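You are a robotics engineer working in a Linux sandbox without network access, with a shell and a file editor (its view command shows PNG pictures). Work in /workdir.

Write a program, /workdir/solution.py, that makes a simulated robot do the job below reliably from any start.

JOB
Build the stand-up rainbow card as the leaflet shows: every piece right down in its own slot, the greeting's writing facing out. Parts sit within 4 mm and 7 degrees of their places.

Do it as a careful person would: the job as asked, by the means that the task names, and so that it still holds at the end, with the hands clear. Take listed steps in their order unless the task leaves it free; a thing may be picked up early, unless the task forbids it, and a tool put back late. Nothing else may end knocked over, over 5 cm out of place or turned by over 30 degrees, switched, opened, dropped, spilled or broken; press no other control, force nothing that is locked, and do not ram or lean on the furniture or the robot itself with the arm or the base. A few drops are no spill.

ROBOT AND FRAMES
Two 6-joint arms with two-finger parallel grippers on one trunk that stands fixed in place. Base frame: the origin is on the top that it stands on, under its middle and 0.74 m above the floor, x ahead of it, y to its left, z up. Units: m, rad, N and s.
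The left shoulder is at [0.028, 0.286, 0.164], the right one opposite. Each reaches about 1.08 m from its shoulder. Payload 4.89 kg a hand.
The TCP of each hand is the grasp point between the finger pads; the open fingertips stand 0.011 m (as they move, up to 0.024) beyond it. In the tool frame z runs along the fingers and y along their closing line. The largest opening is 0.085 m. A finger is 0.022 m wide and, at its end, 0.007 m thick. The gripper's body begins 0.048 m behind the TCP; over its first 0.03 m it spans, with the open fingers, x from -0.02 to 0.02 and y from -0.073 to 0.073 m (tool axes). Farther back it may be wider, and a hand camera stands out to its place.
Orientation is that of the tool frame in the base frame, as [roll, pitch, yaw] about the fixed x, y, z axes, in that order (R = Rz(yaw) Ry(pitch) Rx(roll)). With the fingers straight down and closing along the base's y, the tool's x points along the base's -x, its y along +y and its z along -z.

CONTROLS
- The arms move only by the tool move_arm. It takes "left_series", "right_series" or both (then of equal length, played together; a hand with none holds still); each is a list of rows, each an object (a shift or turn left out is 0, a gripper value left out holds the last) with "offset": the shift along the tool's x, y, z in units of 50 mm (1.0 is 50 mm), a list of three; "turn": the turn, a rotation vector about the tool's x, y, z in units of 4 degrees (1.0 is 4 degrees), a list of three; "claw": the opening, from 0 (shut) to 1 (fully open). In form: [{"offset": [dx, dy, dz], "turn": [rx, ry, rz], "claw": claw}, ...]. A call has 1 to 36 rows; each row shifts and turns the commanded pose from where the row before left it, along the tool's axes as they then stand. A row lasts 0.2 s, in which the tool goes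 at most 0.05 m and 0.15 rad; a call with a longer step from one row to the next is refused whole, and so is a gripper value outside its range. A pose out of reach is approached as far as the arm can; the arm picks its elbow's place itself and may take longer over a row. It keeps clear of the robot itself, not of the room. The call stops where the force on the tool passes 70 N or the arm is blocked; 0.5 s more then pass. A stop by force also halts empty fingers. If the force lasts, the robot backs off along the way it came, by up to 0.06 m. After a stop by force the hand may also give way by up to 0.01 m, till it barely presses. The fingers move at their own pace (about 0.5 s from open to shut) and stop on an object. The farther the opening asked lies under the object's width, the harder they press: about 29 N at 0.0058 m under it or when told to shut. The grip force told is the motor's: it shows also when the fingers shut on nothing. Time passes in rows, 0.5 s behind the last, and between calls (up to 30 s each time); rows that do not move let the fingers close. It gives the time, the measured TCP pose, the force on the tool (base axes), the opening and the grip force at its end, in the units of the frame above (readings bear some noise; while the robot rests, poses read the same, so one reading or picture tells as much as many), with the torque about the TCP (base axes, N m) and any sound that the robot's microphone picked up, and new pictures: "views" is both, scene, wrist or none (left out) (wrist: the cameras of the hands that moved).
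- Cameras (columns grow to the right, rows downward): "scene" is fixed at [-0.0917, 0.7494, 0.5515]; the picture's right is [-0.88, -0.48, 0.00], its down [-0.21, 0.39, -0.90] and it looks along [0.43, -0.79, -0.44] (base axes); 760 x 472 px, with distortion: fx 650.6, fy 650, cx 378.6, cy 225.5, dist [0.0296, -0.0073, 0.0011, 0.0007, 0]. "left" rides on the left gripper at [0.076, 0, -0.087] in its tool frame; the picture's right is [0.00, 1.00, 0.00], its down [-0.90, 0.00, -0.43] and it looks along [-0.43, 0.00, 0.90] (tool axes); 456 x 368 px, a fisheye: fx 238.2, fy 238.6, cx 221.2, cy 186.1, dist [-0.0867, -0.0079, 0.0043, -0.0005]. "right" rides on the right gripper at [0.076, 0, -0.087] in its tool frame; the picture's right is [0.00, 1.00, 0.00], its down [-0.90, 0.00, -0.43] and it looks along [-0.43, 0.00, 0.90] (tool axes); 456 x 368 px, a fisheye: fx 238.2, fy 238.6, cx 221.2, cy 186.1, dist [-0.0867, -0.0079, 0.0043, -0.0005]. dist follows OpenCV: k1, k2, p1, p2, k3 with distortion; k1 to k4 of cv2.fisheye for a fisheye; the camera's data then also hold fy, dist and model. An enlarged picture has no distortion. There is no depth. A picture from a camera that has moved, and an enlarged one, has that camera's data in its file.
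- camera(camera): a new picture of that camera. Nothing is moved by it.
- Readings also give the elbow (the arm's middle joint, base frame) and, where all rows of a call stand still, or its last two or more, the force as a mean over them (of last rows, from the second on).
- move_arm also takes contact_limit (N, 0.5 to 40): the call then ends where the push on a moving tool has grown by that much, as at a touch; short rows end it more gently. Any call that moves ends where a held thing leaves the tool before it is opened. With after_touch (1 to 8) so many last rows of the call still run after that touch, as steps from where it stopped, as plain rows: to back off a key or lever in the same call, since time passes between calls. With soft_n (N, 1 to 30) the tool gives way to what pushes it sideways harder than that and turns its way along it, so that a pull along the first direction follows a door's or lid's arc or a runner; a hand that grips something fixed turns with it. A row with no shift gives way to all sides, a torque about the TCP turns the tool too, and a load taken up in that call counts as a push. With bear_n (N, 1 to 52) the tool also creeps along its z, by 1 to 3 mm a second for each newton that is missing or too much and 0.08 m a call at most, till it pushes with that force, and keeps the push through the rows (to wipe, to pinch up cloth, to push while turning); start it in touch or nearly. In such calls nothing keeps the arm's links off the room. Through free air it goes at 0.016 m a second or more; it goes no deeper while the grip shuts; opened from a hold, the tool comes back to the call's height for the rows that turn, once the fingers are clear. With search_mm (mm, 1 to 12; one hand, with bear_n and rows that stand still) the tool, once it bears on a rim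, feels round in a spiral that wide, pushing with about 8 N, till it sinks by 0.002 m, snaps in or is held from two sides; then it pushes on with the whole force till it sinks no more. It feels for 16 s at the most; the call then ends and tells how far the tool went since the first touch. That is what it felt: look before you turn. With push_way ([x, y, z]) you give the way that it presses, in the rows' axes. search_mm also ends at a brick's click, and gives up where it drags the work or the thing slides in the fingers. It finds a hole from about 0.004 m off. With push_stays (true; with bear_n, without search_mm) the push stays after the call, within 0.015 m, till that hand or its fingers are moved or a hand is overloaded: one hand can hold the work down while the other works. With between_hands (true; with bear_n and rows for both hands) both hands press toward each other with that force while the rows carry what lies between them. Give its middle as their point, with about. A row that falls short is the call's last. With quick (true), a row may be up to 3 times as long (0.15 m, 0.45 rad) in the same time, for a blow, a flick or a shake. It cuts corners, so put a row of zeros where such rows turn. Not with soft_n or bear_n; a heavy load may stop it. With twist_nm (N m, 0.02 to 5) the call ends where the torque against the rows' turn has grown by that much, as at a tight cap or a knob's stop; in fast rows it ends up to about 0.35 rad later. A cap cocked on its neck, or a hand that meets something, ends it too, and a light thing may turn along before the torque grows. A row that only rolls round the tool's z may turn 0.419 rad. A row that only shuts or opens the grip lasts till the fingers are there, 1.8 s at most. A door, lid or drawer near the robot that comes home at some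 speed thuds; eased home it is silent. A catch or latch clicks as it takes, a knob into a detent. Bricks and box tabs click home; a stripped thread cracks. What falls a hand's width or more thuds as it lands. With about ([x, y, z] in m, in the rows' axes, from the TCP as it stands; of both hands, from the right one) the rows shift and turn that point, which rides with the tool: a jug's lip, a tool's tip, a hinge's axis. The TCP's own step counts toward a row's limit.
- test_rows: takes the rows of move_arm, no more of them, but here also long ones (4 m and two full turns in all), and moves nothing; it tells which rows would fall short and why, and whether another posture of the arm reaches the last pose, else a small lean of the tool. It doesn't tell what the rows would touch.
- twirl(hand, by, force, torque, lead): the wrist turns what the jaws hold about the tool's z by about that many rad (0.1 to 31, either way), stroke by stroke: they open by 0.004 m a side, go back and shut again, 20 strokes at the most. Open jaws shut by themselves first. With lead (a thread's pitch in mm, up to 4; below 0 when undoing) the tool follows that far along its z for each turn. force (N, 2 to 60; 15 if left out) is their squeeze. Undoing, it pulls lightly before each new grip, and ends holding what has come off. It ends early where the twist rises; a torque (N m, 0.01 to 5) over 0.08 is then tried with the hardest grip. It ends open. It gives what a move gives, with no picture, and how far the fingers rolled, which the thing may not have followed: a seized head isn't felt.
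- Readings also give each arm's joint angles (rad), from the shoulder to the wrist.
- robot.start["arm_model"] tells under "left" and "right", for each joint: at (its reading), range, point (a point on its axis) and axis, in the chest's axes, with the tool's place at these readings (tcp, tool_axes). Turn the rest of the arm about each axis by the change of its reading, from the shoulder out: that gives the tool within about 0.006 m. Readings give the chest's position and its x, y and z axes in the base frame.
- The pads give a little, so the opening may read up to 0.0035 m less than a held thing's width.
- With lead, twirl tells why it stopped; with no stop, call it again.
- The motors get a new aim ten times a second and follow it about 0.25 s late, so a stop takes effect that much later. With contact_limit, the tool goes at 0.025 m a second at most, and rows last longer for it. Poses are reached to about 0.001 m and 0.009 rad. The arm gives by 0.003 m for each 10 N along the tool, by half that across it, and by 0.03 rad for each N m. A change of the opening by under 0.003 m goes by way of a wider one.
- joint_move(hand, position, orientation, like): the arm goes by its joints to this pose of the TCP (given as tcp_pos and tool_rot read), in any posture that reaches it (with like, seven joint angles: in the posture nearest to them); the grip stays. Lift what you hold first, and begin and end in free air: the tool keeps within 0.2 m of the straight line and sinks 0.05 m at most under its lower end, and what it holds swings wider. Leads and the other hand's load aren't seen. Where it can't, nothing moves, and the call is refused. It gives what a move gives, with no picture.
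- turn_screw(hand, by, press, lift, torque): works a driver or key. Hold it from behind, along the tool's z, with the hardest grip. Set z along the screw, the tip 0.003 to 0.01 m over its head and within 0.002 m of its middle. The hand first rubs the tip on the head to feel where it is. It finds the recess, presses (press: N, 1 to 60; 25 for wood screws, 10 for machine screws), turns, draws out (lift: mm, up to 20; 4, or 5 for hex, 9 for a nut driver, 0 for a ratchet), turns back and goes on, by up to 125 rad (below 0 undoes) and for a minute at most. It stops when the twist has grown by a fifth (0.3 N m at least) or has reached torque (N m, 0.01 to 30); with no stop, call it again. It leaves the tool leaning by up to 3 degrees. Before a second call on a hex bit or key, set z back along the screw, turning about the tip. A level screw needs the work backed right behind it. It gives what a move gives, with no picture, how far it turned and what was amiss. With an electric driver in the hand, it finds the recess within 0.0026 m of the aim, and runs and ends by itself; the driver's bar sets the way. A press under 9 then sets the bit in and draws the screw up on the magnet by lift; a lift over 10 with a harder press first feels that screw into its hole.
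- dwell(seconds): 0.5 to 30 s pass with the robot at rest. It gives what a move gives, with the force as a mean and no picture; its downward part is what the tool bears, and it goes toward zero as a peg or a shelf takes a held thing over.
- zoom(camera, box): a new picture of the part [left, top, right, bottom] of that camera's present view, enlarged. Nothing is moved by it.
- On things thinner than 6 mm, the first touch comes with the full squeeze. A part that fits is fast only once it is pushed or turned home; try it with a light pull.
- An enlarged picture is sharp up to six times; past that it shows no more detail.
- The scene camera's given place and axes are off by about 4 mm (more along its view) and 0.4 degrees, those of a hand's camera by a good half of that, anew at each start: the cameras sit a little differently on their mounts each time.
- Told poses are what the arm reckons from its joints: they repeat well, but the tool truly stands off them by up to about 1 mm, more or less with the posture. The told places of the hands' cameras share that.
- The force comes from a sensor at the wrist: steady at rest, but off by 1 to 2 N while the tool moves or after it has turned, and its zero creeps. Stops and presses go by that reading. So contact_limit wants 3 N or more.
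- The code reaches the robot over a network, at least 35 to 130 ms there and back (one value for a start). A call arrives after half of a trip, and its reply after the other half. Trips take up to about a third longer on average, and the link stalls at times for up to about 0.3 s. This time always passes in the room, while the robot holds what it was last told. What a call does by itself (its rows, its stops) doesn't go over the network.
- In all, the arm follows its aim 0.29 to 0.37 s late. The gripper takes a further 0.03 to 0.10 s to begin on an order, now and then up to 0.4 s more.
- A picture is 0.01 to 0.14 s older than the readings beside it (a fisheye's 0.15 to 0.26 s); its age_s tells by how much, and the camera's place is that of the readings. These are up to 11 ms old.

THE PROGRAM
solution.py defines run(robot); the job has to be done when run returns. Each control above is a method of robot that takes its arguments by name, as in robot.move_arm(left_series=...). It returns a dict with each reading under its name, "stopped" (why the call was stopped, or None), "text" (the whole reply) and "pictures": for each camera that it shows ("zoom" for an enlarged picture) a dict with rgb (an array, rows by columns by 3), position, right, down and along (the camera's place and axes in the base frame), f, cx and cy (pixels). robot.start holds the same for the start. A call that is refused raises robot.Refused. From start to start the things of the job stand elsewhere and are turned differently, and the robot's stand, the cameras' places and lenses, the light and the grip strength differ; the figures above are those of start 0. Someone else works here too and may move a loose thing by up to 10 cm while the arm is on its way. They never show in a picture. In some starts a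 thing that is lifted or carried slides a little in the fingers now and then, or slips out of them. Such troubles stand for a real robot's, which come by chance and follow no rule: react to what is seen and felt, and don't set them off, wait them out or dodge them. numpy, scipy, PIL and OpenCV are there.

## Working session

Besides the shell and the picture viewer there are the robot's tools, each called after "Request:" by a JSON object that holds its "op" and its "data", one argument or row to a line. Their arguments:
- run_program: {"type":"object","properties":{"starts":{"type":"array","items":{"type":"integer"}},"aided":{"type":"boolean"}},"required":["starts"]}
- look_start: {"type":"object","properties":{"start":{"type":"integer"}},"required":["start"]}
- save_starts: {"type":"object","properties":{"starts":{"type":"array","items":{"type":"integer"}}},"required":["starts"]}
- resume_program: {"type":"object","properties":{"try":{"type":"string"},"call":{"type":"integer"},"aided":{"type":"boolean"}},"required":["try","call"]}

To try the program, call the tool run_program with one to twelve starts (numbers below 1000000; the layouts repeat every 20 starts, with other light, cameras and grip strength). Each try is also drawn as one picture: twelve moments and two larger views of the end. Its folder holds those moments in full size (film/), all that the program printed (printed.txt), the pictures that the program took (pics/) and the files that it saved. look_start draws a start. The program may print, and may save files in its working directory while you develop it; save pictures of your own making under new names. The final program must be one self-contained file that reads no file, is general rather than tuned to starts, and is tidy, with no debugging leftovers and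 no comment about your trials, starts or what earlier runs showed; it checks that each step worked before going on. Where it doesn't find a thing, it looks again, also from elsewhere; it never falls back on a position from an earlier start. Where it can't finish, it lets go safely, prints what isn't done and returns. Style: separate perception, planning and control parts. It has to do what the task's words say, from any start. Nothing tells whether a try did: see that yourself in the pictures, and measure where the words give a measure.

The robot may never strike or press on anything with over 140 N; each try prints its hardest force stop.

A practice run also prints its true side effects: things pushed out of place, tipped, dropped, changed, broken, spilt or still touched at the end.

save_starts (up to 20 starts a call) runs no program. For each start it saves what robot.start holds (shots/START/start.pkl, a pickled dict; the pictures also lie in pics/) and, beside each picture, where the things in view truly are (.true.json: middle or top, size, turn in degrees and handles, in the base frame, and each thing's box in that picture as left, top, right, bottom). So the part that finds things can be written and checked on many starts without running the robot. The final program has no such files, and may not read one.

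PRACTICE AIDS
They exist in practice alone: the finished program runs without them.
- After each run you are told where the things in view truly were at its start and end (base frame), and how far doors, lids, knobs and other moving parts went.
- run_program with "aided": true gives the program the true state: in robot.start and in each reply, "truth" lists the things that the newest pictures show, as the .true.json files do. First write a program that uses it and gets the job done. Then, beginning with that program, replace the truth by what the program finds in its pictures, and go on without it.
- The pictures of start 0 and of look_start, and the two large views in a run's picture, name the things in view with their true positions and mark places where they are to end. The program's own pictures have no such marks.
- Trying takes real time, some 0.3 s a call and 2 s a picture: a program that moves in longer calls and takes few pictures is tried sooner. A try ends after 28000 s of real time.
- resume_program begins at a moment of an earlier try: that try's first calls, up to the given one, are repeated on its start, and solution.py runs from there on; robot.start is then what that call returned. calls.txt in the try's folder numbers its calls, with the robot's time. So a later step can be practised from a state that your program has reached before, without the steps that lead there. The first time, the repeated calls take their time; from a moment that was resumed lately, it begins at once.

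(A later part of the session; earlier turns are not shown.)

```bash
cd /workdir && sed -n 1,560p solution.py
```

```text
"""Builds the stand-up rainbow card: fourteen flat pieces go from two racks into a slotted base.

The file has five parts: the kit's shapes, perception, planning, control and the job itself.
Poses are 4x4 matrices; lengths are metres, or millimetres where they are multiplied by MM.
"""
import contextlib
import itertools
from dataclasses import dataclass

import cv2
import numpy as np
from scipy import ndimage
from scipy.optimize import least_squares
from scipy.spatial import cKDTree
from scipy.spatial.distance import cdist
from scipy.spatial.transform import Rotation

MM = 0.001
DEG = np.pi / 180
HANDS = ("left", "right")
OTHER = {"left": "right", "right": "left"}


class Trouble(Exception):
    """A step did not work."""


def pose(shift=(0, 0, 0), turn=(0, 0, 0)):
    result = np.eye(4)
    result[:3, :3] = cv2.Rodrigues(np.array(turn, float))[0]
    result[:3, 3] = shift
    return result


def twist(frame):
    """The shift and the rotation vector of a pose, as six numbers."""
    return np.r_[frame[:3, 3], Rotation.from_matrix(frame[:3, :3]).as_rotvec()]


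def inv(frame):
    return np.linalg.inv(frame)


def apply(frame, points):
    return np.asarray(points) @ frame[:3, :3].T + frame[:3, 3]


def raised(frame, height):
    return pose((0, 0, height)) @ frame


def backed_off(tool, distance):
    return tool @ pose((0, 0, -distance))


def turned_about(point, turn):
    return pose(point, turn) @ pose(-np.asarray(point))


def wrapped(angle):
    return (angle + np.pi) % (2 * np.pi) - np.pi


def unit(vectors):
    return vectors / (np.linalg.norm(vectors, axis=-1, keepdims=True) + 1e-12)


# ======================================================================================
# The kit
#
# A board's frame lies in the middle of its top face, x along the slots and y to the back.
# A piece's frame lies in the middle of its lower edge and has the axes of its board.
# ======================================================================================

BOARD_HEIGHT = 19 * MM
SLOT_DEPTH = 15 * MM
SLOT_EXCESS = 2.8 * MM
THICKNESS = 3 * MM
LEAFLET_HEIGHT = 0.27
LEAFLET_LEAN = 27 * DEG
HALF_TURN = pose(turn=(0, 0, np.pi))


@dataclass(eq=False)
class Board:
    name: str
    size: np.ndarray
    slot_width: float
    colour: np.ndarray
    tint: np.ndarray
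    slots: list
    pose: np.ndarray = None

    def faces(self, frame):
        """The corners of the top and of the underside when the board has this pose."""
        corners = self.size / 2 * np.array([(1, 1), (-1, 1), (-1, -1), (1, -1)])
        return [apply(frame, np.insert(corners, 2, z, axis=1)) for z in (0, -BOARD_HEIGHT)]


@dataclass(eq=False)
class Slot:
    board: Board
    x: float
    y: float
    length: float

    def seat(self, board_pose=None):
        """The pose of a piece that is right down in this slot."""
        return (self.board.pose if board_pose is None else board_pose) @ pose((self.x, self.y, -SLOT_DEPTH))

    def swayed_seats(self):
        """The poses that such a piece may have, as it leans a little in the slot's play."""
        return [self.seat() @ pose(turn=(angle, 0, 0)) for angle in np.linspace(-2, 2, 9) * DEG]


class Piece:
    """A flat piece, which stands in `slot`, or lies with the pose `loose`, or is held or lost.

    `pinches` are places for the fingertips on its faces: x, z and the hand's lean.
    `necks` are places to take it by its edges when it lies flat: x, z, the turn and the width.
    """

    def __init__(self, name, colour, half_outline, pinches, necks, home, goal):
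        half = np.array(half_outline, float) * MM
        self.name = name
        self.colour = np.array(colour, float)
        self.outline = np.vstack([half, half[::-1] * (-1, 1)])
        self.half_width, self.height = half.max(axis=0)
        self.half_foot = half[half[:, 1] == 0, 0].max()
        self.pinches = np.array(pinches, float) * (MM, MM, DEG)
        self.necks = np.reshape(necks, (-1, 4)) * (MM, MM, DEG, MM)
        self.home, self.goal = self._cut_slot(*home), self._cut_slot(*goal)
        self.slot, self.loose, self.last_known = self.home, None, None
        self.points = self._cover(4 * MM)

    @property
    def pose(self):
        return self.slot.seat() if self.slot else self.loose

    def lose(self, last_known):
        self.slot, self.loose, self.last_known = None, None, last_known

    def found(self, frame):
        """Notes where a lost piece is; its two faces look alike, so it counts as turned the least."""
        frame = max(frame, frame @ HALF_TURN, key=lambda each: np.sum(each[:3, :3] * self.last_known[:3, :3]))
        self.slot, self.loose = None, frame
        for slot, tolerance, lean in ((self.home, 4 * MM, 0.0), (self.goal, 8 * MM, 5 * DEG)):
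            errors = np.abs(apply(inv(slot.seat()) @ frame, self.points) - self.points).max(axis=1)
            if np.all(errors < tolerance + lean * self.points[:, 2]):
                self.slot = slot

    def _cut_slot(self, board, x, y):
        board.slots.append(Slot(board, x * MM, y * MM, 2 * self.half_foot + SLOT_EXCESS))
        return board.slots[-1]

    def _cover(self, spacing):
        contour = self.outline.astype(np.float32)
        grid = itertools.product(np.arange(-self.half_width, self.half_width, 2 * spacing),
                                 np.arange(0, self.height, 2 * spacing))
        inner = [(x, 0, z) for x, z in grid if cv2.pointPolygonTest(contour, (x, z), True) > THICKNESS]
        rim, normals = self.rim(spacing)
        return np.vstack([rim - normals * THICKNESS / 2] + inner)

    def rim(self, spacing):
        """Points along the outline in the piece's frame, and their outward normals."""
        ring = np.vstack([self.outline, self.outline[:1]])
        way = np.r_[0, np.cumsum(np.linalg.norm(np.diff(ring, axis=0), axis=1))]

        def at(stations):
            x, z = (np.interp(stations, way, column) for column in ring.T)
            return np.c_[x, np.zeros_like(x), z]

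        stations = np.arange(spacing / 2, way[-1] - spacing / 4, spacing)
        along = unit(at(stations + 1e-5) - at(stations))
        return at(stations), np.cross((0, 1, 0), along)

    def silhouette(self, eye, spacing):
        """Points, tangents and outward directions of the edges that bound the piece for this eye."""
        points, normals = self.rim(spacing)
        rim_shown = np.sum((eye - points) * normals, axis=1) > 0
        edges = []
        for side in (-1, 1):
            face = np.array([0, side, 0])
            keep = rim_shown != (eye @ face > THICKNESS / 2)
            edges.append(np.array([points + face * THICKNESS / 2, np.cross(normals, face), normals + face])[:, keep])
        return np.hstack(edges)

    def faces(self, frame):
        """The outlines of the front and the back when the piece has this pose."""
        return [apply(frame, np.insert(self.outline, 1, y, axis=1))
                for y in (-THICKNESS / 2, THICKNESS / 2)]


def arc(x, z, across, up, first, last):
    angles = np.linspace(first, last, int(abs(last - first) / 5) + 2) * DEG
    return list(zip(x + across * np.cos(angles), z + up * np.sin(angles)))


def fan(x, z, reach, leans=(0, 15, -15, 25, -25)):
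    """Pinches that point at (x, z) from several sides and end `reach` short of it."""
    return [(x + reach * np.sin(lean * DEG), z + reach * np.cos(lean * DEG), lean) for lean in leans]


class Kit:
    """The three boards, the leaflet's place, and the pieces in the order of the leaflet's steps."""

    def __init__(self):
        def board(name, size, slot_width, colour, tint):
            return Board(name, np.array(size) * MM, slot_width * MM, np.array(colour, float), np.float32(tint), [])

        wood = 4.2, (200, 165, 120), (1, 0, -1)
        base = board("card base", (210, 145), 5.2, (130, 160, 95), (-0.5, 1, -0.5))
        wide = board("wide rack", (210, 235), *wood)
        narrow = board("narrow rack", (170, 235), *wood)
        foot = [(0, 0), (9, 0), (9, 15), (3, 15)]
        stick = [(0, z, 0, 6) for z in (82, 60, 35)] + [(0, 7, 0, 18)]

        def cloud(name, side):
            shape = ([(0, 0), (17, 0)] + arc(18, 28, 12, 12, -95, 92)
                     + arc(0, 33, 18, 18, 23, 90))
            pinches = fan(0, 30, 0, (0, 15, -15, 24, -24, 31, -31))
            pinches += [(8, 29, 21), (-8, 29, -21), (19, 24, 4), (-19, 24, -4)]
            necks = [(0, 3, 0, 34), (0, 28, 0, 60), (0, 25.5, 90, 51)]
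            return Piece(f"{name} cloud", (225, 220, 215), shape, pinches, necks,
                         (narrow, 47 * side, -32.8), (base, 69 * side, -49))

        def arch(rank, name, colour):
            outer, inner = 32 + 12 * rank, 20 + 12 * rank
            shape = (arc(0, 27, inner, inner, 90, 0) + [(inner, 0), (outer, 0)]
                     + arc(0, 27, outer, outer, 0, 90))
            legs = [(side * (outer - inset), z, side * lean) for side in (1, -1)
                    for inset, z, lean in ((6, 38, 33), (8, 42, 40), (10, 46, 50))]
            necks = [(x, z, lean + 90, 13) for x, z, lean in fan(0, 27, outer - 6, (0, 45, -45))]
            necks += [(outer - 6, 14, 0, 12), (6 - outer, 14, 0, 12)]
            return Piece(f"{name} arch", colour, shape, fan(0, 27, outer - 17) + legs, necks,
                         (wide, 0, -102 + 34 * rank), (base, 0, -35 + 13 * rank))

        def balloon(name, colour, height, home, x):
            shape = foot + arc(0, height - 17.5, 15, 17.5, -78.5, 90)
            pinches = fan(0, height - 17.5, -4) + [(4, height - 21.5, 3), (-4, height - 21.5, -3)]
            return Piece(f"{name} balloon", colour, shape, pinches, stick + [(0, height - 17.5, 0, 30)],
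                         (narrow, *home), (base, x, 45))

        rays = [(r * np.cos(a * DEG), 133 + r * np.sin(a * DEG))
                for a, r in zip(range(-75, 91, 15), itertools.cycle((17, 24)))]
        banner = [(0, 0), (30, 0), (30, 16), (44, 16), (44, 39), (0, 39)]
        sky = [(0, 0), (85, 0), (85, 16), (100, 16)] + arc(84, 156, 16, 16, 0, 90) + [(0, 172)]
        self.base = base
        self.racks = [wide, narrow]
        self.boards = [base, wide, narrow]
        self.leaflet = None
        self.banner = Piece("greeting banner", (225, 212, 190), banner, fan(0, 22, 0),
                            [(0, 3, 0, 60), (43, 27.5, 90, 23), (-43, 27.5, 90, 23)],
                            (narrow, 0, -85), (base, 0, -63))
        self.pieces = [
            self.banner,
            cloud("left", -1),
            cloud("right", 1),
            arch(0, "purple", (115, 65, 145)),
            arch(1, "blue", (55, 100, 170)),
            arch(2, "green", (75, 140, 65)),
            arch(3, "yellow", (220, 175, 45)),
            arch(4, "orange", (215, 110, 40)),
            arch(5, "red", (185, 45, 45)),
            Piece("sun", (225, 170, 35), foot + [(3, 113)] + rays, fan(0, 133, -2), stick,
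                  (narrow, -40, 84.2), (base, -68, 45)),
            balloon("purple", (145, 90, 175), 163, (40, 84.2), -8),
            balloon("teal", (45, 145, 135), 157, (42, 24.2), 50),
            balloon("pink", (215, 90, 140), 133, (-42, 24.2), 83),
            Piece("sky panel", (150, 180, 205), sky, fan(21, 152, 0) + fan(-34, 152, 0), [],
                  (wide, 0, 102), (base, 0, 60)),
        ]

    def standing(self):
        return [piece for piece in self.pieces if piece.slot and piece.slot.board.pose is not None]


# ======================================================================================
# Perception
# ======================================================================================

NOMINAL_MOUNT = pose((0.076, 0, -0.0875), (0, -25.5 * DEG, 0)) @ pose(turn=(0, 0, 90 * DEG))
FINGERTIP = 24 * MM
UNSEEN = 0.35


def fingertip(gap):
    """How far the fingertips stand beyond the TCP; they swing back on their links as they open."""
    return FINGERTIP - 57 * MM + np.sqrt((57.2 * MM) ** 2 - (gap / 2 - 5 * MM) ** 2)


def gripper_prisms(gap):
    """The hand in its tool frame, as rows of (x from, x to, z from, z to, half y at each z)."""
    g = gap / 2 / MM
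    return MM * np.array([(-11, 11, 12, 24, g + 6.5, g + 6.5),
                          (-11, 11, -19, 12, g + 12.5, g + 12.5),
                          (-11, 11, -59, -19, 62 + g / 2, g + 28),
                          (-11, 11, -92, -59, 48, 64 + g / 2),
                          (-20, 20, -78, -19, 24, g + 15),
                          (-58, 38, -150, -78, 40, 40),
                          (38, 98, -128, -78, 22, 22)])


def finger_solids(tool, gap):
    return [[apply(tool, [(x0, -y, z), (x1, -y, z), (x1, y, z), (x0, y, z)]) for y, z in ((y0, z0), (y1, z1))]
            for x0, x1, z0, z1, y0, y1 in gripper_prisms(gap)[:3]]


class View:
    """A hand camera's picture and pose, with the state of that hand.

    `white` is the colour that this camera gives to grey.
    """

    def __init__(self, picture, frame, white, tool, gap, load=None):
        self.pose, self.tool, self.gap = frame, tool, gap
        self.held = [load[0].faces(tool @ load[1])] if load else []
        self.rgb = picture["rgb"].astype(np.float32) / np.float32(white)
        self.focal = np.array([picture["f"], picture.get("fy", picture["f"])])
        self.centre = np.array([picture["cx"], picture["cy"]]) - 0.5
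        self.fisheye = picture["dist"] if picture.get("model") == "fisheye" else None

    @property
    def eye(self):
        return self.pose[:3, 3]

    def pixel_size(self, frame):
        return np.linalg.norm(self.eye - frame[:3, 3]) / self.focal[0]

    def evened(self):
        """The picture with its dark parts brightened, so that edges count alike in light and shade."""
        return 16 * np.sqrt(self.rgb + 4)

    def project(self, points):
        local = (points - self.eye) @ self.pose[:3, :3]
        if self.fisheye is None:
            scale = 1 / np.maximum(local[..., 2], 1e-3)
        else:
            radius = np.hypot(local[..., 0], local[..., 1]) + 1e-9
            angle = np.arctan2(radius, local[..., 2])
            scale = angle * np.polyval([*self.fisheye[::-1], 1], angle ** 2) / radius
        return self.centre + self.focal * local[..., :2] * scale[..., None]

    def silhouette(self, solids):
        """Where one of these solids is, each given by two end faces."""
        mask = np.zeros(self.rgb.shape[:2], np.uint8)
        for faces in solids:
            first, second = (np.clip(self.project(face), -2e4, 2e4).round().astype(np.int32) for face in faces)
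            sides = np.stack([first, np.roll(first, 1, 0), np.roll(second, 1, 0), second], axis=1)
            for polygon in (first, second, *sides):
                cv2.fillPoly(mask, [polygon], 1)
        return mask

    def covered_by(self, solids, margin=1):
        """Where the hand or one of these solids is."""
        return grown(self.silhouette([*solids, *finger_solids(self.tool, self.gap)]), margin)

    def without(self, solids):
        """The picture with NaN on the hand and on these solids."""
        return np.where(self.covered_by(solids)[..., None], np.float32("nan"), self.rgb)


def grown(mask, pixels):
    return cv2.dilate(mask, np.ones((2 * pixels + 1,) * 2, np.uint8)) > 0


def sample(image, pixels):
    """The image at a 2D array of pixel positions; NaN outside it."""
    return cv2.remap(image, pixels.astype(np.float32), None, cv2.INTER_LINEAR,
                     borderMode=cv2.BORDER_CONSTANT, borderValue=(np.nan,) * 3)


def hue(rgb):
    """Colour without its brightness."""
    return rgb / (np.sum(rgb, axis=-1, keepdims=True) + 1e-6)


def likeness(rgb, colour):
    """About 1 where the hue is that of this colour, 0 where it is grey or another."""
    wanted, seen = hue(colour) - 1 / 3, hue(rgb + 5) - 1 / 3
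    share = seen @ wanted / (wanted @ wanted)
    return np.clip(2 * share - 0.4, 0, 1) * np.clip(5 * (unit(seen) @ unit(wanted)) - 3.3, 0, 1)


def ground_grid(centre, reach, spacing, height):
    steps = np.arange(-reach, reach + spacing / 2, spacing)
    x, y = np.meshgrid(centre[0] + steps, centre[1] + steps)
    return np.dstack([x, y, np.full_like(x, height)])


def table_white(view):
    """The camera's colour cast, from the commonest hue on the table top under it."""
    hues = hue(sample(cv2.blur(view.rgb, (5, 5)), view.project(ground_grid((0.25, 0), 0.25, 0.01, 0))))
    hues = hues[np.isfinite(hues).all(axis=-1)]
    near = cdist(hues, hues) < 0.015
    return 3 * hues[near[np.argmax(near.sum(axis=1))]].mean(axis=0)


def search_board(view, board, centre, reach, known=()):
    """The places where a board's shape fits a top view best, each as rough poses four ways round."""
    spacing, border = 2.5 * MM, 15 * MM
    radius = np.linalg.norm(board.size / 2 + border)
    grid = ground_grid(centre, reach + radius, spacing, BOARD_HEIGHT)
    seen = sample(view.without(other.faces(other.pose) for other in known), view.project(grid))
    top_view = np.nan_to_num(likeness(seen, board.colour), nan=0.2).astype(np.float32)
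    patch = ground_grid((0, 0), round(radius / spacing) * spacing, spacing, 0)
    yaws = np.arange(0, 180, 2) * DEG
    scores = []
    for yaw in yaws:
        beyond = (np.abs(apply(pose(turn=(0, 0, -yaw)), patch)[..., :2]) - board.size / 2).max(axis=-1)
        inside = (beyond < 0) * (0.3 + (beyond > -border))
        outside = (beyond > 0) & (beyond < border)
        template = inside / inside.sum() - outside / outside.sum()
        scores.append(cv2.matchTemplate(top_view, template.astype(np.float32), cv2.TM_CCORR))
    scores = np.array(scores)
    middles = grid[len(patch) // 2:, len(patch) // 2:][:scores.shape[1], :scores.shape[2]]
    for _ in range(2):
        if scores.max() < 0.25:
            return
        _, row, column = np.unravel_index(scores.argmax(), scores.shape)
        near = np.linalg.norm(middles - middles[row, column], axis=-1) < 0.09
        local, guesses = scores[:, near], []
        for _ in range(2):
            k, place = np.unravel_index(local.argmax(), local.shape)
            guesses += [pose(middles[near][place], (0, 0, yaws[k] - turn)) for turn in (0, np.pi)]
            local[np.cos(2 * (yaws - yaws[k])) > 0] = -1
        yield guesses
        scores[:, near] = 0


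def board_edges(board, eye):
    """Points, tangents and normals (away from its colour) of a board's edges that this eye can see."""
    def rectangle(middle, size):
        for axis, sign in itertools.product((0, 1), (1, -1)):
            normal, along = sign * np.eye(3)[axis], np.eye(3)[1 - axis]
            half = size[1 - axis] / 2 - 1.5 * MM
            stations = np.linspace(-half, half, max(3, int(half / (2 * MM))))
            yield middle + normal * size[axis] / 2 + np.outer(stations, along), along, normal

    edges = [(points, along, -normal) for slot in board.slots
             for points, along, normal in rectangle((slot.x, slot.y, 0), (slot.length, board.slot_width))]
    for points, along, normal in rectangle((0, 0, 0), board.size):
        side_width = (eye - points[0]) @ normal * BOARD_HEIGHT / (eye[2] + BOARD_HEIGHT)
        if not 0.8 * MM < side_width < 6 * MM:  # the two edges of a narrow side can't be told apart
            edges.append((points - (0, 0, BOARD_HEIGHT * (side_width > 0)), along, normal))
    return np.hstack([np.broadcast_arrays(*edge) for edge in edges])


def across_edges(view, points, tangents, normals):
    """The pixels of edge points, and there the unit directions across the edges."""
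    pixels = view.project(points)
    across = unit(view.project(points + 1e-4 * tangents) - pixels)[:, ::-1] * (1, -1)
    outward = np.sum((view.project(points + 1e-4 * normals) - pixels) * across, axis=1)
    return pixels, across * np.sign(outward)[:, None]


def peaks(strength, steps):
    """For each row, where its greatest value lies and how great it is; 0 if it lies at an end."""
    best = np.nan_to_num(strength[:, 1:-1]).argmax(axis=1) + 1
    before, peak, after = (strength[np.arange(len(best)), best + k] for k in (-1, 0, 1))
    found = (peak >= before) & (peak >= after)
    shift = (before - after) / (2 * np.minimum(before - 2 * peak + after, -1e-9))
    return steps[best] + np.where(found, shift, 0) * (steps[1] - steps[0]), np.where(found, peak, 0)


def edge_strength(slope):
    """A one-channel image has to fall outward at an edge; a colour image may change in any way."""
    return -slope if slope.ndim == 2 else np.linalg.norm(slope, axis=2)


def search_edges(view, edges, frames, axes, step, image, masked):
    """Which of the frames, shifted up to 12 steps along two of its axes, puts the edges on the image's."""
    points, tangents, normals = edges[:, ::edges.shape[1] // 150 + 1]
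    scale = step / view.pixel_size(frames[0])
    blurred = cv2.GaussianBlur(image, (0, 0), 0.8 * scale)
    blurred[np.isnan(masked[..., 0])] = np.nan
    shifts = step * np.array(list(itertools.product(range(-12, 13), repeat=2))) @ np.eye(3)[list(axes)]
    best, best_score = frames[0], -np.inf
    for frame in frames:
        placed, turn = apply(frame, points), frame[:3, :3].T
        across = across_edges(view, placed, tangents @ turn, normals @ turn)[1] * scale / 2
        pixels = view.project(placed + (shifts @ turn)[:, None])
        slope = sample(blurred, pixels + across) - sample(blurred, pixels - across)
        scores = np.nansum(np.tanh(edge_strength(slope) / 12), axis=1)
        if scores.max() > best_score:
            best, best_score = frame @ pose(shifts[scores.argmax()]), scores.max()
    return best


def fit_edges(view, edges, frame, spans, image, masked, prior, tolerance=0.6):
    """Moves a frame until its edges lie on those of the image, searched within shrinking spans.

    Returns the frame, which edge points are visible, and which agree within that share of the last span.
    """
    points, tangents, normals = edges
    for span in spans:
        turn = frame[:3, :3].T
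        pixels, across = across_edges(view, apply(frame, points), tangents @ turn, normals @ turn)
        steps = np.arange(-span - 1.5, span + 1.6, 0.5)
        lines = pixels[:, None] + steps[:, None] * across[:, None]
        slope = ndimage.gaussian_filter1d(sample(image, lines), 2.0, axis=1, order=1, mode="nearest")
        offset, strength = peaks(edge_strength(slope)[:, 2:-2], steps[2:-2])
        visible = np.isfinite(sample(masked[..., 0], lines)[:, np.abs(steps) < 2.1]).all(axis=1)
        used = visible & (strength > 0.7)
        agree = np.zeros(len(points), bool)
        if used.sum() < 12:
            break
        found = (pixels + offset[:, None] * across)[used]

        def errors(moved):
            return np.sum((view.project(apply(moved, points[used])) - found) * across[used], axis=1)

        def residuals(change):
            moved = frame @ pose(change[:3], change[3:])
            error = errors(moved) / (span / 4)
            return np.r_[np.sign(error) * np.sqrt(np.log1p(error ** 2)), prior(moved)]

        change = least_squares(residuals, np.zeros(6), x_scale=1e-3, max_nfev=20).x
        frame = frame @ pose(change[:3], change[3:])
        agree[used] = np.abs(errors(frame)) < tolerance * span
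    return frame, visible, agree


def held_near(guess, centre, spreads):
    """A prior for fit_edges: shifts (mm) and turns (mrad) about a point of the frame stay this small."""
    return lambda frame: twist(pose(-centre) @ inv(guess) @ frame @ pose(centre)) / (MM * np.array(spreads))


def behind_pieces(view, board, frame, pieces):
    """The picture with NaN where the hand and the pieces hide the board, if it has this pose."""
    standing = [piece.faces(piece.slot.seat(frame if piece.slot.board is board else None))
                for piece in pieces
                if piece.slot and (piece.slot.board is board or piece.slot.board.pose is not None)]
    return view.without(standing + view.held)


def fit_board(view, board, guess, pieces, slack=1.0):
    """Refines a board's pose on its edges. Returns it with the share of the edges that agree."""
    def prior(frame):
        level = np.r_[(frame[2, 3] - BOARD_HEIGHT) / (0.4 * MM), frame[:2, 2] / 0.0006]
        return np.r_[level / slack, twist(inv(guess) @ frame) / np.repeat((0.01, 0.1), 3)]

    masked = behind_pieces(view, board, guess, pieces)
    edges = board_edges(board, apply(inv(guess), view.eye))
    pixel = view.pixel_size(guess)
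    spans = np.maximum((4, 3, 2, 1.5), np.array([5, 2.5, 1.5, 1]) * MM / pixel)
    frame, visible, agree = fit_edges(view, edges, guess, spans, view.rgb @ board.tint, masked, prior, 0.85)
    ends = edges[2][:, 0] != 0
    return frame, min((agree[ends].sum() + 2) / (visible[ends].sum() + 2),
                      agree[~ends].sum() / max(visible[~ends].sum(), 50))


def fit_edge_on(view, piece, frame):
    """Corrects the plane of a held piece, which the camera of its own hand sees as a narrow strip."""
    eye = apply(inv(frame), view.eye)
    edges = piece.silhouette(eye, 1.5 * MM)
    sight_lines = (edges[0] - eye) * (1, 0, 1)
    distance = np.linalg.norm(sight_lines, axis=1)
    covers = cdist(unit(sight_lines), unit(sight_lines)) * distance < MM
    shown = ~(covers & (distance < distance[:, None] - 5 * MM)).any(axis=1)
```

Request:
{"op": "run_program", "data": {
  "starts": [25344,26345,27346,28347,29348,30349,31350,32351,33352,34353]
}}

```text
start 25344: the program ran to its end; ended at 858 s after 472 calls; force stops 0; side effects: none; picture: runs/034_start25344/film.png
truly, at the start (base frame, m): slotted card base middle [0.17, -0.075, 0.01], turned 65.0 degrees; greeting banner middle [0.207, -0.328, 0.024], turned -90.0 degrees; paper cloud middle [0.259, -0.28, 0.03], turned -90.0 degrees; paper cloud middle [0.26, -0.374, 0.03], turned -90.0 degrees; purple rainbow arch middle [0.194, 0.21, 0.034], turned -83.0 degrees; blue rainbow arch middle [0.228, 0.214, 0.04], turned -83.0 degrees; green rainbow arch middle [0.262, 0.219, 0.046], turned -83.0 degrees; yellow rainbow arch middle [0.295, 0.223, 0.052], turned -83.0 degrees; orange rainbow arch middle [0.329, 0.227, 0.058], turned -83.0 degrees; red rainbow arch middle [0.363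, 0.232, 0.064], turned -83.0 degrees; pink paper balloon middle [0.316, -0.285, 0.071], turned -90.0 degrees; teal paper balloon middle [0.315, -0.369, 0.083], turned -90.0 degrees; purple paper balloon middle [0.375, -0.367, 0.086], turned -90.0 degrees; paper sun middle [0.375, -0.287, 0.083], turned -90.0 degrees; sky panel middle [0.395, 0.236, 0.09], turned -83.0 degrees; rainbow card leaflet middle [0.541, -0.064, 0.133], turned -89.0 degrees
truly, at the end (base frame, m): slotted card base middle [0.174, -0.072, 0.01], turned 64.0 degrees; greeting banner middle [0.231, -0.1, 0.024], turned 64.0 degrees; paper cloud middle [0.188, -0.156, 0.03], turned 64.0 degrees; paper cloud middle [0.248, -0.032, 0.03], turned 64.0 degrees; purple rainbow arch middle [0.205, -0.088, 0.034], turned 64.0 degrees; blue rainbow arch middle [0.194, -0.082, 0.04], turned 64.0 degrees; green rainbow arch middle [0.182, -0.076, 0.046], turned 64.0 degrees; yellow rainbow arch middle [0.17, -0.071, 0.052], turned 64.0 degrees; orange rainbow arch middle [0.159, -0.065, 0.058], turned 64.0 degrees; red rainbow arch middle [0.146, -0.059, 0.064], turned 64.0 degrees; pink paper balloon middle [0.171, 0.022, 0.071], turned 64.0 degrees; teal paper balloon middle [0.156, -0.009, 0.083], turned 64.0 degrees; purple paper balloon middle [0.129, -0.059, 0.086], turned 64.0 degrees; paper sun middle [0.105, -0.115, 0.083], turned 64.0 degrees; sky panel middle [0.122, -0.047, 0.09], turned 64.0 degrees; narrow drying rack middle [0.292, -0.327, 0.01], turned -90.0 degrees
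The card is built.

start 26345: the program ran to its end; ended at 733 s after 430 calls; force stops 0; side effects: none; picture: runs/034_start26345/film.png
truly, at the start (base frame, m): slotted card base middle [0.189, 0.075, 0.01], turned 39.0 degrees; greeting banner middle [0.26, -0.181, 0.024], turned -90.0 degrees; paper cloud middle [0.312, -0.134, 0.03], turned -90.0 degrees; paper cloud middle [0.312, -0.228, 0.03], turned -90.0 degrees; purple rainbow arch middle [0.243, 0.365, 0.034], turned -95.0 degrees; blue rainbow arch middle [0.277, 0.362, 0.04], turned -95.0 degrees; green rainbow arch middle [0.311, 0.359, 0.046], turned -95.0 degrees; yellow rainbow arch middle [0.345, 0.356, 0.052], turned -95.0 degrees; orange rainbow arch middle [0.379, 0.353, 0.058], turned -95.0 degrees; red rainbow arch middle [0.412, 0.349, 0.064], turned -95.0 degrees; pink paper balloon middle [0.369, -0.139, 0.071], turned -90.0 degrees; teal paper balloon middle [0.367, -0.223, 0.083], turned -90.0 degrees; purple paper balloon middle [0.427, -0.221, 0.086], turned -90.0 degrees; paper sun middle [0.427, -0.141, 0.083], turned -90.0 degrees; sky panel middle [0.445, 0.346, 0.09], turned -95.0 degrees; rainbow card leaflet middle [0.588, 0.032, 0.133], turned -89.0 degrees
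truly, at the end (base frame, m): slotted card base middle [0.191, 0.073, 0.01], turned 38.0 degrees; greeting banner middle [0.231, 0.024, 0.024], turned 38.0 degrees; paper cloud middle [0.167, -0.009, 0.03], turned 38.0 degrees; paper cloud middle [0.276, 0.077, 0.03], turned 38.0 degrees; purple rainbow arch middle [0.213, 0.045, 0.034], turned 38.0 degrees; blue rainbow arch middle [0.205, 0.055, 0.04], turned 38.0 degrees; green rainbow arch middle [0.197, 0.066, 0.046], turned 38.0 degrees; yellow rainbow arch middle [0.188, 0.076, 0.052], turned 38.0 degrees; orange rainbow arch middle [0.181, 0.085, 0.058], turned 38.0 degrees; red rainbow arch middle [0.172, 0.097, 0.064], turned 38.0 degrees; pink paper balloon middle [0.227, 0.16, 0.071], turned 38.0 degrees; teal paper balloon middle [0.203, 0.139, 0.083], turned 38.0 degrees; purple paper balloon middle [0.156, 0.104, 0.086], turned 38.0 degrees; paper sun middle [0.109, 0.067, 0.083], turned 38.0 degrees; sky panel middle [0.154, 0.12, 0.09], turned 38.0 degrees; wide drying rack middle [0.345, 0.356, 0.01], turned -95.0 degrees
The card is built.

start 27346: the program ran to its end; ended at 638 s after 402 calls; force stops 0; side effects: none; picture: runs/034_start27346/film.png
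truly, at the start (base frame, m): slotted card base middle [0.303, 0.061, 0.01], turned -34.0 degrees; greeting banner middle [0.256, -0.185, 0.024], turned -93.0 degrees; paper cloud middle [0.31, -0.141, 0.03], turned -93.0 degrees; paper cloud middle [0.305, -0.235, 0.03], turned -93.0 degrees; purple rainbow arch middle [0.245, 0.367, 0.034], turned -96.0 degrees; blue rainbow arch middle [0.279, 0.364, 0.04], turned -96.0 degrees; green rainbow arch middle [0.313, 0.36, 0.046], turned -96.0 degrees; yellow rainbow arch middle [0.347, 0.357, 0.052], turned -96.0 degrees; orange rainbow arch middle [0.38, 0.353, 0.058], turned -96.0 degrees; red rainbow arch middle [0.414, 0.35, 0.064], turned -96.0 degrees; pink paper balloon middle [0.366, -0.148, 0.071], turned -93.0 degrees; teal paper balloon middle [0.361, -0.232, 0.083], turned -93.0 degrees; purple paper balloon middle [0.421, -0.232, 0.086], turned -93.0 degrees; paper sun middle [0.425, -0.153, 0.083], turned -93.0 degrees; sky panel middle [0.447, 0.347, 0.09], turned -96.0 degrees; rainbow card leaflet middle [0.601, 0.049, 0.133], turned -93.0 degrees
truly, at the end (base frame, m): slotted card base middle [0.301, 0.059, 0.01], turned -35.0 degrees; greeting banner middle [0.265, 0.007, 0.024], turned -35.0 degrees; paper cloud middle [0.217, 0.057, 0.03], turned -35.0 degrees; paper cloud middle [0.33, -0.021, 0.03], turned -35.0 degrees; purple rainbow arch middle [0.281, 0.03, 0.034], turned -35.0 degrees; blue rainbow arch middle [0.288, 0.041, 0.04], turned -35.0 degrees; green rainbow arch middle [0.296, 0.051, 0.046], turned -35.0 degrees; yellow rainbow arch middle [0.304, 0.062, 0.052], turned -35.0 degrees; orange rainbow arch middle [0.311, 0.074, 0.058], turned -35.0 degrees; red rainbow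 arch middle [0.319, 0.084, 0.064], turned -35.0 degrees; pink paper balloon middle [0.395, 0.049, 0.071], turned -35.0 degrees; teal paper balloon middle [0.368, 0.067, 0.083], turned -35.0 degrees; purple paper balloon middle [0.321, 0.102, 0.086], turned -35.0 degrees; paper sun middle [0.271, 0.134, 0.083], turned -35.0 degrees; sky panel middle [0.335, 0.108, 0.09], turned -35.0 degrees; wide drying rack middle [0.346, 0.357, 0.01], turned -96.0 degrees
The card is built.

start 28347: the program ran to its end; ended at 747 s after 430 calls; force stops 0; side effects: none; picture: runs/034_start28347/film.png
truly, at the start (base frame, m): slotted card base middle [0.28, -0.114, 0.01], turned -23.0 degrees; greeting banner middle [0.262, -0.357, 0.024], turned -82.0 degrees; paper cloud middle [0.307, -0.303, 0.03], turned -82.0 degrees; paper cloud middle [0.32, -0.396, 0.03], turned -82.0 degrees; purple rainbow arch middle [0.24, 0.147, 0.034], turned -83.0 degrees; blue rainbow arch middle [0.273, 0.151, 0.04], turned -83.0 degrees; green rainbow arch middle [0.307, 0.155, 0.046], turned -83.0 degrees; yellow rainbow arch middle [0.341, 0.16, 0.052], turned -83.0 degrees; orange rainbow arch middle [0.375, 0.164, 0.058], turned -83.0 degrees; red rainbow arch middle [0.408, 0.169, 0.064], turned -83.0 degrees; pink paper balloon middle [0.364, -0.3, 0.071], turned -82.0 degrees; teal paper balloon middle [0.375, -0.383, 0.083], turned -82.0 degrees; purple paper balloon middle [0.434, -0.372, 0.086], turned -82.0 degrees; paper sun middle [0.422, -0.293, 0.083], turned -82.0 degrees; sky panel middle [0.441, 0.173, 0.09], turned -83.0 degrees; rainbow card leaflet middle [0.607, -0.089, 0.133], turned -90.0 degrees
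truly, at the end (base frame, m): slotted card base middle [0.281, -0.116, 0.01], turned -24.0 degrees; greeting banner middle [0.256, -0.174, 0.024], turned -24.0 degrees; paper cloud middle [0.199, -0.134, 0.03], turned -24.0 degrees; paper cloud middle [0.325, -0.189, 0.03], turned -24.0 degrees; purple rainbow arch middle [0.267, -0.148, 0.034], turned -24.0 degrees; blue rainbow arch middle [0.273, -0.137, 0.04], turned -24.0 degrees; green rainbow arch middle [0.277, -0.125, 0.046], turned -24.0 degrees; yellow rainbow arch middle [0.283, -0.113, 0.052], turned -24.0 degrees; orange rainbow arch middle [0.288, -0.101, 0.058], turned -24.0 degrees; red rainbow arch middle [0.294, -0.089, 0.064], turned -24.0 degrees; pink paper balloon middle [0.375, -0.108, 0.071], turned -24.0 degrees; teal paper balloon middle [0.345, -0.095, 0.083], turned -24.0 degrees; purple paper balloon middle [0.293, -0.071, 0.086], turned -24.0 degrees; paper sun middle [0.237, -0.046, 0.083], turned -24.0 degrees; sky panel middle [0.305, -0.063, 0.09], turned -24.0 degrees; narrow drying rack middle [0.346, -0.345, 0.01], turned -82.0 degrees
The card is built.

start 29348: the program ran to its end; ended at 696 s after 407 calls; force stops 0; side effects: none; picture: runs/034_start29348/film.png
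truly, at the start (base frame, m): slotted card base middle [0.257, -0.111, 0.01], turned -158.0 degrees; greeting banner middle [0.255, -0.345, 0.024], turned -90.0 degrees; paper cloud middle [0.307, -0.298, 0.03], turned -90.0 degrees; paper cloud middle [0.307, -0.392, 0.03], turned -90.0 degrees; purple rainbow arch middle [0.243, 0.119, 0.034], turned -82.0 degrees; blue rainbow arch middle [0.277, 0.124, 0.04], turned -82.0 degrees; green rainbow arch middle [0.31, 0.129, 0.046], turned -82.0 degrees; yellow rainbow arch middle [0.344, 0.134, 0.052], turned -82.0 degrees; orange rainbow arch middle [0.378, 0.139, 0.058], turned -82.0 degrees; red rainbow arch middle [0.411, 0.144, 0.064], turned -82.0 degrees; pink paper balloon middle [0.364, -0.303, 0.071], turned -90.0 degrees; teal paper balloon middle [0.363, -0.387, 0.083], turned -90.0 degrees; purple paper balloon middle [0.423, -0.385, 0.086], turned -90.0 degrees; paper sun middle [0.423, -0.305, 0.083], turned -90.0 degrees; sky panel middle [0.444, 0.149, 0.09], turned -82.0 degrees; rainbow card leaflet middle [0.6, -0.134, 0.133], turned -92.0 degrees
truly, at the end (base frame, m): slotted card base middle [0.256, -0.108, 0.01], turned -159.0 degrees; greeting banner middle [0.233, -0.049, 0.024], turned -159.0 degrees; paper cloud middle [0.303, -0.038, 0.03], turned -159.0 degrees; paper cloud middle [0.174, -0.087, 0.03], turned -159.0 degrees; purple rainbow arch middle [0.243, -0.076, 0.034], turned -159.0 degrees; blue rainbow arch middle [0.248, -0.088, 0.04], turned -159.0 degrees; green rainbow arch middle [0.253, -0.1, 0.046], turned -159.0 degrees; yellow rainbow arch middle [0.257, -0.112, 0.052], turned -159.0 degrees; orange rainbow arch middle [0.261, -0.123, 0.058], turned -159.0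 degrees; red rainbow arch middle [0.267, -0.137, 0.064], turned -159.0 degrees; pink paper balloon middle [0.194, -0.179, 0.071], turned -159.0 degrees; teal paper balloon middle [0.225, -0.169, 0.083], turned -159.0 degrees; purple paper balloon middle [0.279, -0.147, 0.086], turned -159.0 degrees; paper sun middle [0.335, -0.126, 0.083], turned -159.0 degrees; sky panel middle [0.277, -0.164, 0.09], turned -159.0 degrees; narrow drying rack middle [0.34, -0.345, 0.01], turned -90.0 degrees
The card is built.

start 30349: the program ran to its end; ended at 319 s after 186 calls; force stops 0; side effects: none; picture: runs/034_start30349/film.png
truly, at the start (base frame, m): slotted card base middle [0.372, -0.032, 0.01], turned 95.0 degrees; greeting banner middle [0.269, -0.258, 0.024], turned -87.0 degrees; paper cloud middle [0.318, -0.208, 0.03], turned -87.0 degrees; paper cloud middle [0.324, -0.302, 0.03], turned -87.0 degrees; purple rainbow arch middle [0.239, 0.217, 0.034], turned -82.0 degrees; blue rainbow arch middle [0.272, 0.221, 0.04], turned -82.0 degrees; green rainbow arch middle [0.306, 0.226, 0.046], turned -82.0 degrees; yellow rainbow arch middle [0.34, 0.231, 0.052], turned -82.0 degrees; orange rainbow arch middle [0.373, 0.236, 0.058], turned -82.0 degrees; red rainbow arch middle [0.407, 0.241, 0.064], turned -82.0 degrees; pink paper balloon middle [0.375, -0.21, 0.071], turned -87.0 degrees; teal paper balloon middle [0.379, -0.294, 0.083], turned -87.0 degrees; purple paper balloon middle [0.439, -0.288, 0.086], turned -87.0 degrees; paper sun middle [0.434, -0.208, 0.083], turned -87.0 degrees; sky panel middle [0.439, 0.246, 0.09], turned -82.0 degrees; rainbow card leaflet middle [0.607, -0.015, 0.133], turned -89.0 degrees
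truly, at the end (base frame, m): slotted card base middle [0.372, -0.032, 0.01], turned 95.0 degrees; greeting banner middle [0.434, -0.027, 0.024], turned 95.0 degrees; paper cloud middle [0.279, -0.192, 0.012], turned -103.0 degrees; paper cloud middle [0.324, -0.341, 0.03], turned -82.0 degrees; purple rainbow arch middle [0.239, 0.217, 0.034], turned -82.0 degrees; blue rainbow arch middle [0.272, 0.221, 0.04], turned -82.0 degrees; green rainbow arch middle [0.306, 0.226, 0.046], turned -82.0 degrees; yellow rainbow arch middle [0.34, 0.231, 0.052], turned -82.0 degrees; orange rainbow arch middle [0.373, 0.236, 0.058], turned -82.0 degrees; red rainbow arch middle [0.407, 0.241, 0.064], turned -82.0 degrees; pink paper balloon middle [0.369, -0.245, 0.071], turned -82.0 degrees; teal paper balloon middle [0.38, -0.328, 0.083], turned -82.0 degrees; purple paper balloon middle [0.439, -0.318, 0.086], turned -82.0 degrees; paper sun middle [0.428, -0.239, 0.083], turned -82.0 degrees; sky panel middle [0.439, 0.246, 0.09], turned -82.0 degrees; narrow drying rack middle [0.351, -0.29, 0.01], turned -82.0 degrees
The left cloud: it slipped out of the fingers.
The left cloud: the fingers did not close on it.
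The left cloud: the fingers did not close on it.
The left cloud: no hand can take it there.
The left cloud: no hand can take it there.
The left cloud: no hand can take it there.
The left cloud: no hand can take it there.
Stopped: the left cloud could not be put in. Not done: left cloud, right cloud, purple arch, blue arch, green arch, yellow arch, orange arch, red arch, sun, purple balloon, teal balloon, pink balloon, sky panel.

start 31350: the program ran to its end; ended at 686 s after 403 calls; force stops 0; side effects: none; picture: runs/034_start31350/film.png
truly, at the start (base frame, m): slotted card base middle [0.191, -0.044, 0.01], turned -159.0 degrees; greeting banner middle [0.261, -0.304, 0.024], turned -92.0 degrees; paper cloud middle [0.315, -0.259, 0.03], turned -92.0 degrees; paper cloud middle [0.311, -0.353, 0.03], turned -92.0 degrees; purple rainbow arch middle [0.241, 0.246, 0.034], turned -96.0 degrees; blue rainbow arch middle [0.275, 0.242, 0.04], turned -96.0 degrees; green rainbow arch middle [0.308, 0.239, 0.046], turned -96.0 degrees; yellow rainbow arch middle [0.342, 0.235, 0.052], turned -96.0 degrees; orange rainbow arch middle [0.376, 0.232, 0.058], turned -96.0 degrees; red rainbow arch middle [0.41, 0.228, 0.064], turned -96.0 degrees; pink paper balloon middle [0.371, -0.266, 0.071], turned -92.0 degrees; teal paper balloon middle [0.367, -0.35, 0.083], turned -92.0 degrees; purple paper balloon middle [0.427, -0.35, 0.086], turned -92.0 degrees; paper sun middle [0.43, -0.27, 0.083], turned -92.0 degrees; sky panel middle [0.442, 0.225, 0.09], turned -96.0 degrees; rainbow card leaflet middle [0.598, -0.038, 0.133], turned -94.0 degrees
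truly, at the end (base frame, m): slotted card base middle [0.19, -0.042, 0.01], turned -158.0 degrees; greeting banner middle [0.167, 0.017, 0.024], turned -158.0 degrees; paper cloud middle [0.236, 0.03, 0.03], turned -158.0 degrees; paper cloud middle [0.108, -0.022, 0.03], turned -158.0 degrees; purple rainbow arch middle [0.177, -0.009, 0.034], turned -158.0 degrees; blue rainbow arch middle [0.182, -0.022, 0.04], turned -158.0 degrees; green rainbow arch middle [0.187, -0.034, 0.046], turned -158.0 degrees; yellow rainbow arch middle [0.191, -0.046, 0.052], turned -158.0 degrees; orange rainbow arch middle [0.197, -0.058, 0.058], turned -158.0 degrees; red rainbow arch middle [0.202, -0.071, 0.064], turned -158.0 degrees; pink paper balloon middle [0.13, -0.115, 0.071], turned -158.0 degrees; teal paper balloon middle [0.161, -0.102, 0.083], turned -158.0 degrees; purple paper balloon middle [0.215, -0.08, 0.086], turned -158.0 degrees; paper sun middle [0.27, -0.056, 0.083], turned -158.0 degrees; sky panel middle [0.213, -0.097, 0.09], turned -158.0 degrees; narrow drying rack middle [0.346, -0.307, 0.01], turned -92.0 degrees
The card is built.

start 32351: the program ran to its end; ended at 871 s after 476 calls; force stops 0; side effects: none; picture: runs/034_start32351/film.png
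truly, at the start (base frame, m): slotted card base middle [0.188, 0.007, 0.01], turned 91.0 degrees; greeting banner middle [0.205, -0.245, 0.024], turned -90.0 degrees; paper cloud middle [0.257, -0.198, 0.03], turned -90.0 degrees; paper cloud middle [0.257, -0.292, 0.03], turned -90.0 degrees; purple rainbow arch middle [0.195, 0.261, 0.034], turned -92.0 degrees; blue rainbow arch middle [0.229, 0.26, 0.04], turned -92.0 degrees; green rainbow arch middle [0.263, 0.258, 0.046], turned -92.0 degrees; yellow rainbow arch middle [0.297, 0.257, 0.052], turned -92.0 degrees; orange rainbow arch middle [0.331, 0.255, 0.058], turned -92.0 degrees; red rainbow arch middle [0.365, 0.254, 0.064], turned -92.0 degrees; pink paper balloon middle [0.314, -0.203, 0.071], turned -90.0 degrees; teal paper balloon middle [0.313, -0.287, 0.083], turned -90.0 degrees; purple paper balloon middle [0.373, -0.285, 0.086], turned -90.0 degrees; paper sun middle [0.373, -0.205, 0.083], turned -90.0 degrees; sky panel middle [0.397, 0.253, 0.09], turned -92.0 degrees; rainbow card leaflet middle [0.547, -0.046, 0.133], turned -94.0 degrees
truly, at the end (base frame, m): slotted card base middle [0.191, 0.006, 0.01], turned 91.0 degrees; greeting banner middle [0.254, 0.007, 0.024], turned 91.0 degrees; paper cloud middle [0.241, -0.061, 0.03], turned 91.0 degrees; paper cloud middle [0.238, 0.076, 0.03], turned 91.0 degrees; purple rainbow arch middle [0.226, 0.007, 0.034], turned 91.0 degrees; blue rainbow arch middle [0.213, 0.007, 0.04], turned 91.0 degrees; green rainbow arch middle [0.2, 0.006, 0.046], turned 91.0 degrees; yellow rainbow arch middle [0.188, 0.006, 0.052], turned 91.0 degrees; orange rainbow arch middle [0.173, 0.006, 0.058], turned 91.0 degrees; red rainbow arch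 middle [0.162, 0.005, 0.064], turned 91.0 degrees; pink paper balloon middle [0.143, 0.088, 0.071], turned 92.0 degrees; teal paper balloon middle [0.143, 0.055, 0.083], turned 91.0 degrees; purple paper balloon middle [0.146, -0.003, 0.086], turned 91.0 degrees; paper sun middle [0.147, -0.063, 0.083], turned 91.0 degrees; sky panel middle [0.131, 0.004, 0.09], turned 91.0 degrees; wide drying rack middle [0.297, 0.257, 0.01], turned -92.0 degrees
The greeting banner: it slipped out of the fingers.
The card is built.

start 33352: the program ran to its end; ended at 708 s after 409 calls; force stops 0; side effects: none; picture: runs/034_start33352/film.png
truly, at the start (base frame, m): slotted card base middle [0.157, -0.007, 0.01], turned 96.0 degrees; greeting banner middle [0.205, -0.244, 0.024], turned -89.0 degrees; paper cloud middle [0.256, -0.196, 0.03], turned -89.0 degrees; paper cloud middle [0.258, -0.29, 0.03], turned -89.0 degrees; purple rainbow arch middle [0.196, 0.257, 0.034], turned -86.0 degrees; blue rainbow arch middle [0.23, 0.259, 0.04], turned -86.0 degrees; green rainbow arch middle [0.264, 0.262, 0.046], turned -86.0 degrees; yellow rainbow arch middle [0.298, 0.264, 0.052], turned -86.0 degrees; orange rainbow arch middle [0.331, 0.267, 0.058], turned -86.0 degrees; red rainbow arch middle [0.365, 0.27, 0.064], turned -86.0 degrees; pink paper balloon middle [0.313, -0.2, 0.071], turned -89.0 degrees; teal paper balloon middle [0.313, -0.284, 0.083], turned -89.0 degrees; purple paper balloon middle [0.373, -0.28, 0.086], turned -89.0 degrees; paper sun middle [0.371, -0.2, 0.083], turned -89.0 degrees; sky panel middle [0.398, 0.272, 0.09], turned -86.0 degrees; rainbow card leaflet middle [0.543, -0.046, 0.133], turned -91.0 degrees
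truly, at the end (base frame, m): slotted card base middle [0.16, -0.007, 0.01], turned 97.0 degrees; greeting banner middle [0.222, 0.0, 0.024], turned 97.0 degrees; paper cloud middle [0.217, -0.07, 0.03], turned 97.0 degrees; paper cloud middle [0.2, 0.067, 0.03], turned 97.0 degrees; purple rainbow arch middle [0.194, -0.003, 0.034], turned 97.0 degrees; blue rainbow arch middle [0.181, -0.005, 0.04], turned 97.0 degrees; green rainbow arch middle [0.169, -0.006, 0.046], turned 97.0 degrees; yellow rainbow arch middle [0.156, -0.008, 0.052], turned 97.0 degrees; orange rainbow arch middle [0.142, -0.01, 0.058], turned 97.0 degrees; red rainbow arch middle [0.129, -0.011, 0.064], turned 97.0 degrees; pink paper balloon middle [0.106, 0.07, 0.071], turned 97.0 degrees; teal paper balloon middle [0.107, 0.037, 0.083], turned 97.0 degrees; purple paper balloon middle [0.116, -0.021, 0.086], turned 97.0 degrees; paper sun middle [0.123, -0.08, 0.083], turned 97.0 degrees; sky panel middle [0.1, -0.015, 0.09], turned 97.0 degrees; wide drying rack middle [0.298, 0.264, 0.01], turned -86.0 degrees
The card is built.

start 34353: the program ran to its end; ended at 697 s after 419 calls; force stops 0; side effects: none; picture: runs/034_start34353/film.png
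truly, at the start (base frame, m): slotted card base middle [0.242, 0.069, 0.01], turned -41.0 degrees; greeting banner middle [0.27, -0.196, 0.024], turned -88.0 degrees; paper cloud middle [0.32, -0.147, 0.03], turned -88.0 degrees; paper cloud middle [0.323, -0.241, 0.03], turned -88.0 degrees; purple rainbow arch middle [0.245, 0.314, 0.034], turned -89.0 degrees; blue rainbow arch middle [0.279, 0.314, 0.04], turned -89.0 degrees; green rainbow arch middle [0.313, 0.315, 0.046], turned -89.0 degrees; yellow rainbow arch middle [0.347, 0.315, 0.052], turned -89.0 degrees; orange rainbow arch middle [0.381, 0.316, 0.058], turned -89.0 degrees; red rainbow arch middle [0.415, 0.316, 0.064], turned -89.0 degrees; pink paper balloon middle [0.377, -0.15, 0.071], turned -88.0 degrees; teal paper balloon middle [0.379, -0.234, 0.083], turned -88.0 degrees; purple paper balloon middle [0.438, -0.229, 0.086], turned -88.0 degrees; paper sun middle [0.435, -0.15, 0.083], turned -88.0 degrees; sky panel middle [0.448, 0.317, 0.09], turned -89.0 degrees; rainbow card leaflet middle [0.591, 0.03, 0.133], turned -90.0 degrees
truly, at the end (base frame, m): slotted card base middle [0.24, 0.066, 0.01], turned -42.0 degrees; greeting banner middle [0.198, 0.019, 0.024], turned -42.0 degrees; paper cloud middle [0.156, 0.076, 0.03], turned -42.0 degrees; paper cloud middle [0.258, -0.016, 0.03], turned -42.0 degrees; purple rainbow arch middle [0.217, 0.04, 0.034], turned -42.0 degrees; blue rainbow arch middle [0.225, 0.05, 0.04], turned -42.0 degrees; green rainbow arch middle [0.234, 0.06, 0.046], turned -42.0 degrees; yellow rainbow arch middle [0.242, 0.069, 0.052], turned -42.0 degrees; orange rainbow arch middle [0.251, 0.079, 0.058], turned -42.0 degrees; red rainbow arch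 middle [0.259, 0.089, 0.064], turned -42.0 degrees; pink paper balloon middle [0.33, 0.044, 0.071], turned -42.0 degrees; teal paper balloon middle [0.307, 0.067, 0.083], turned -42.0 degrees; purple paper balloon middle [0.264, 0.105, 0.086], turned -42.0 degrees; paper sun middle [0.218, 0.144, 0.083], turned -42.0 degrees; sky panel middle [0.281, 0.113, 0.09], turned -42.0 degrees; wide drying rack middle [0.347, 0.315, 0.01], turned -89.0 degrees
The card is built.
```

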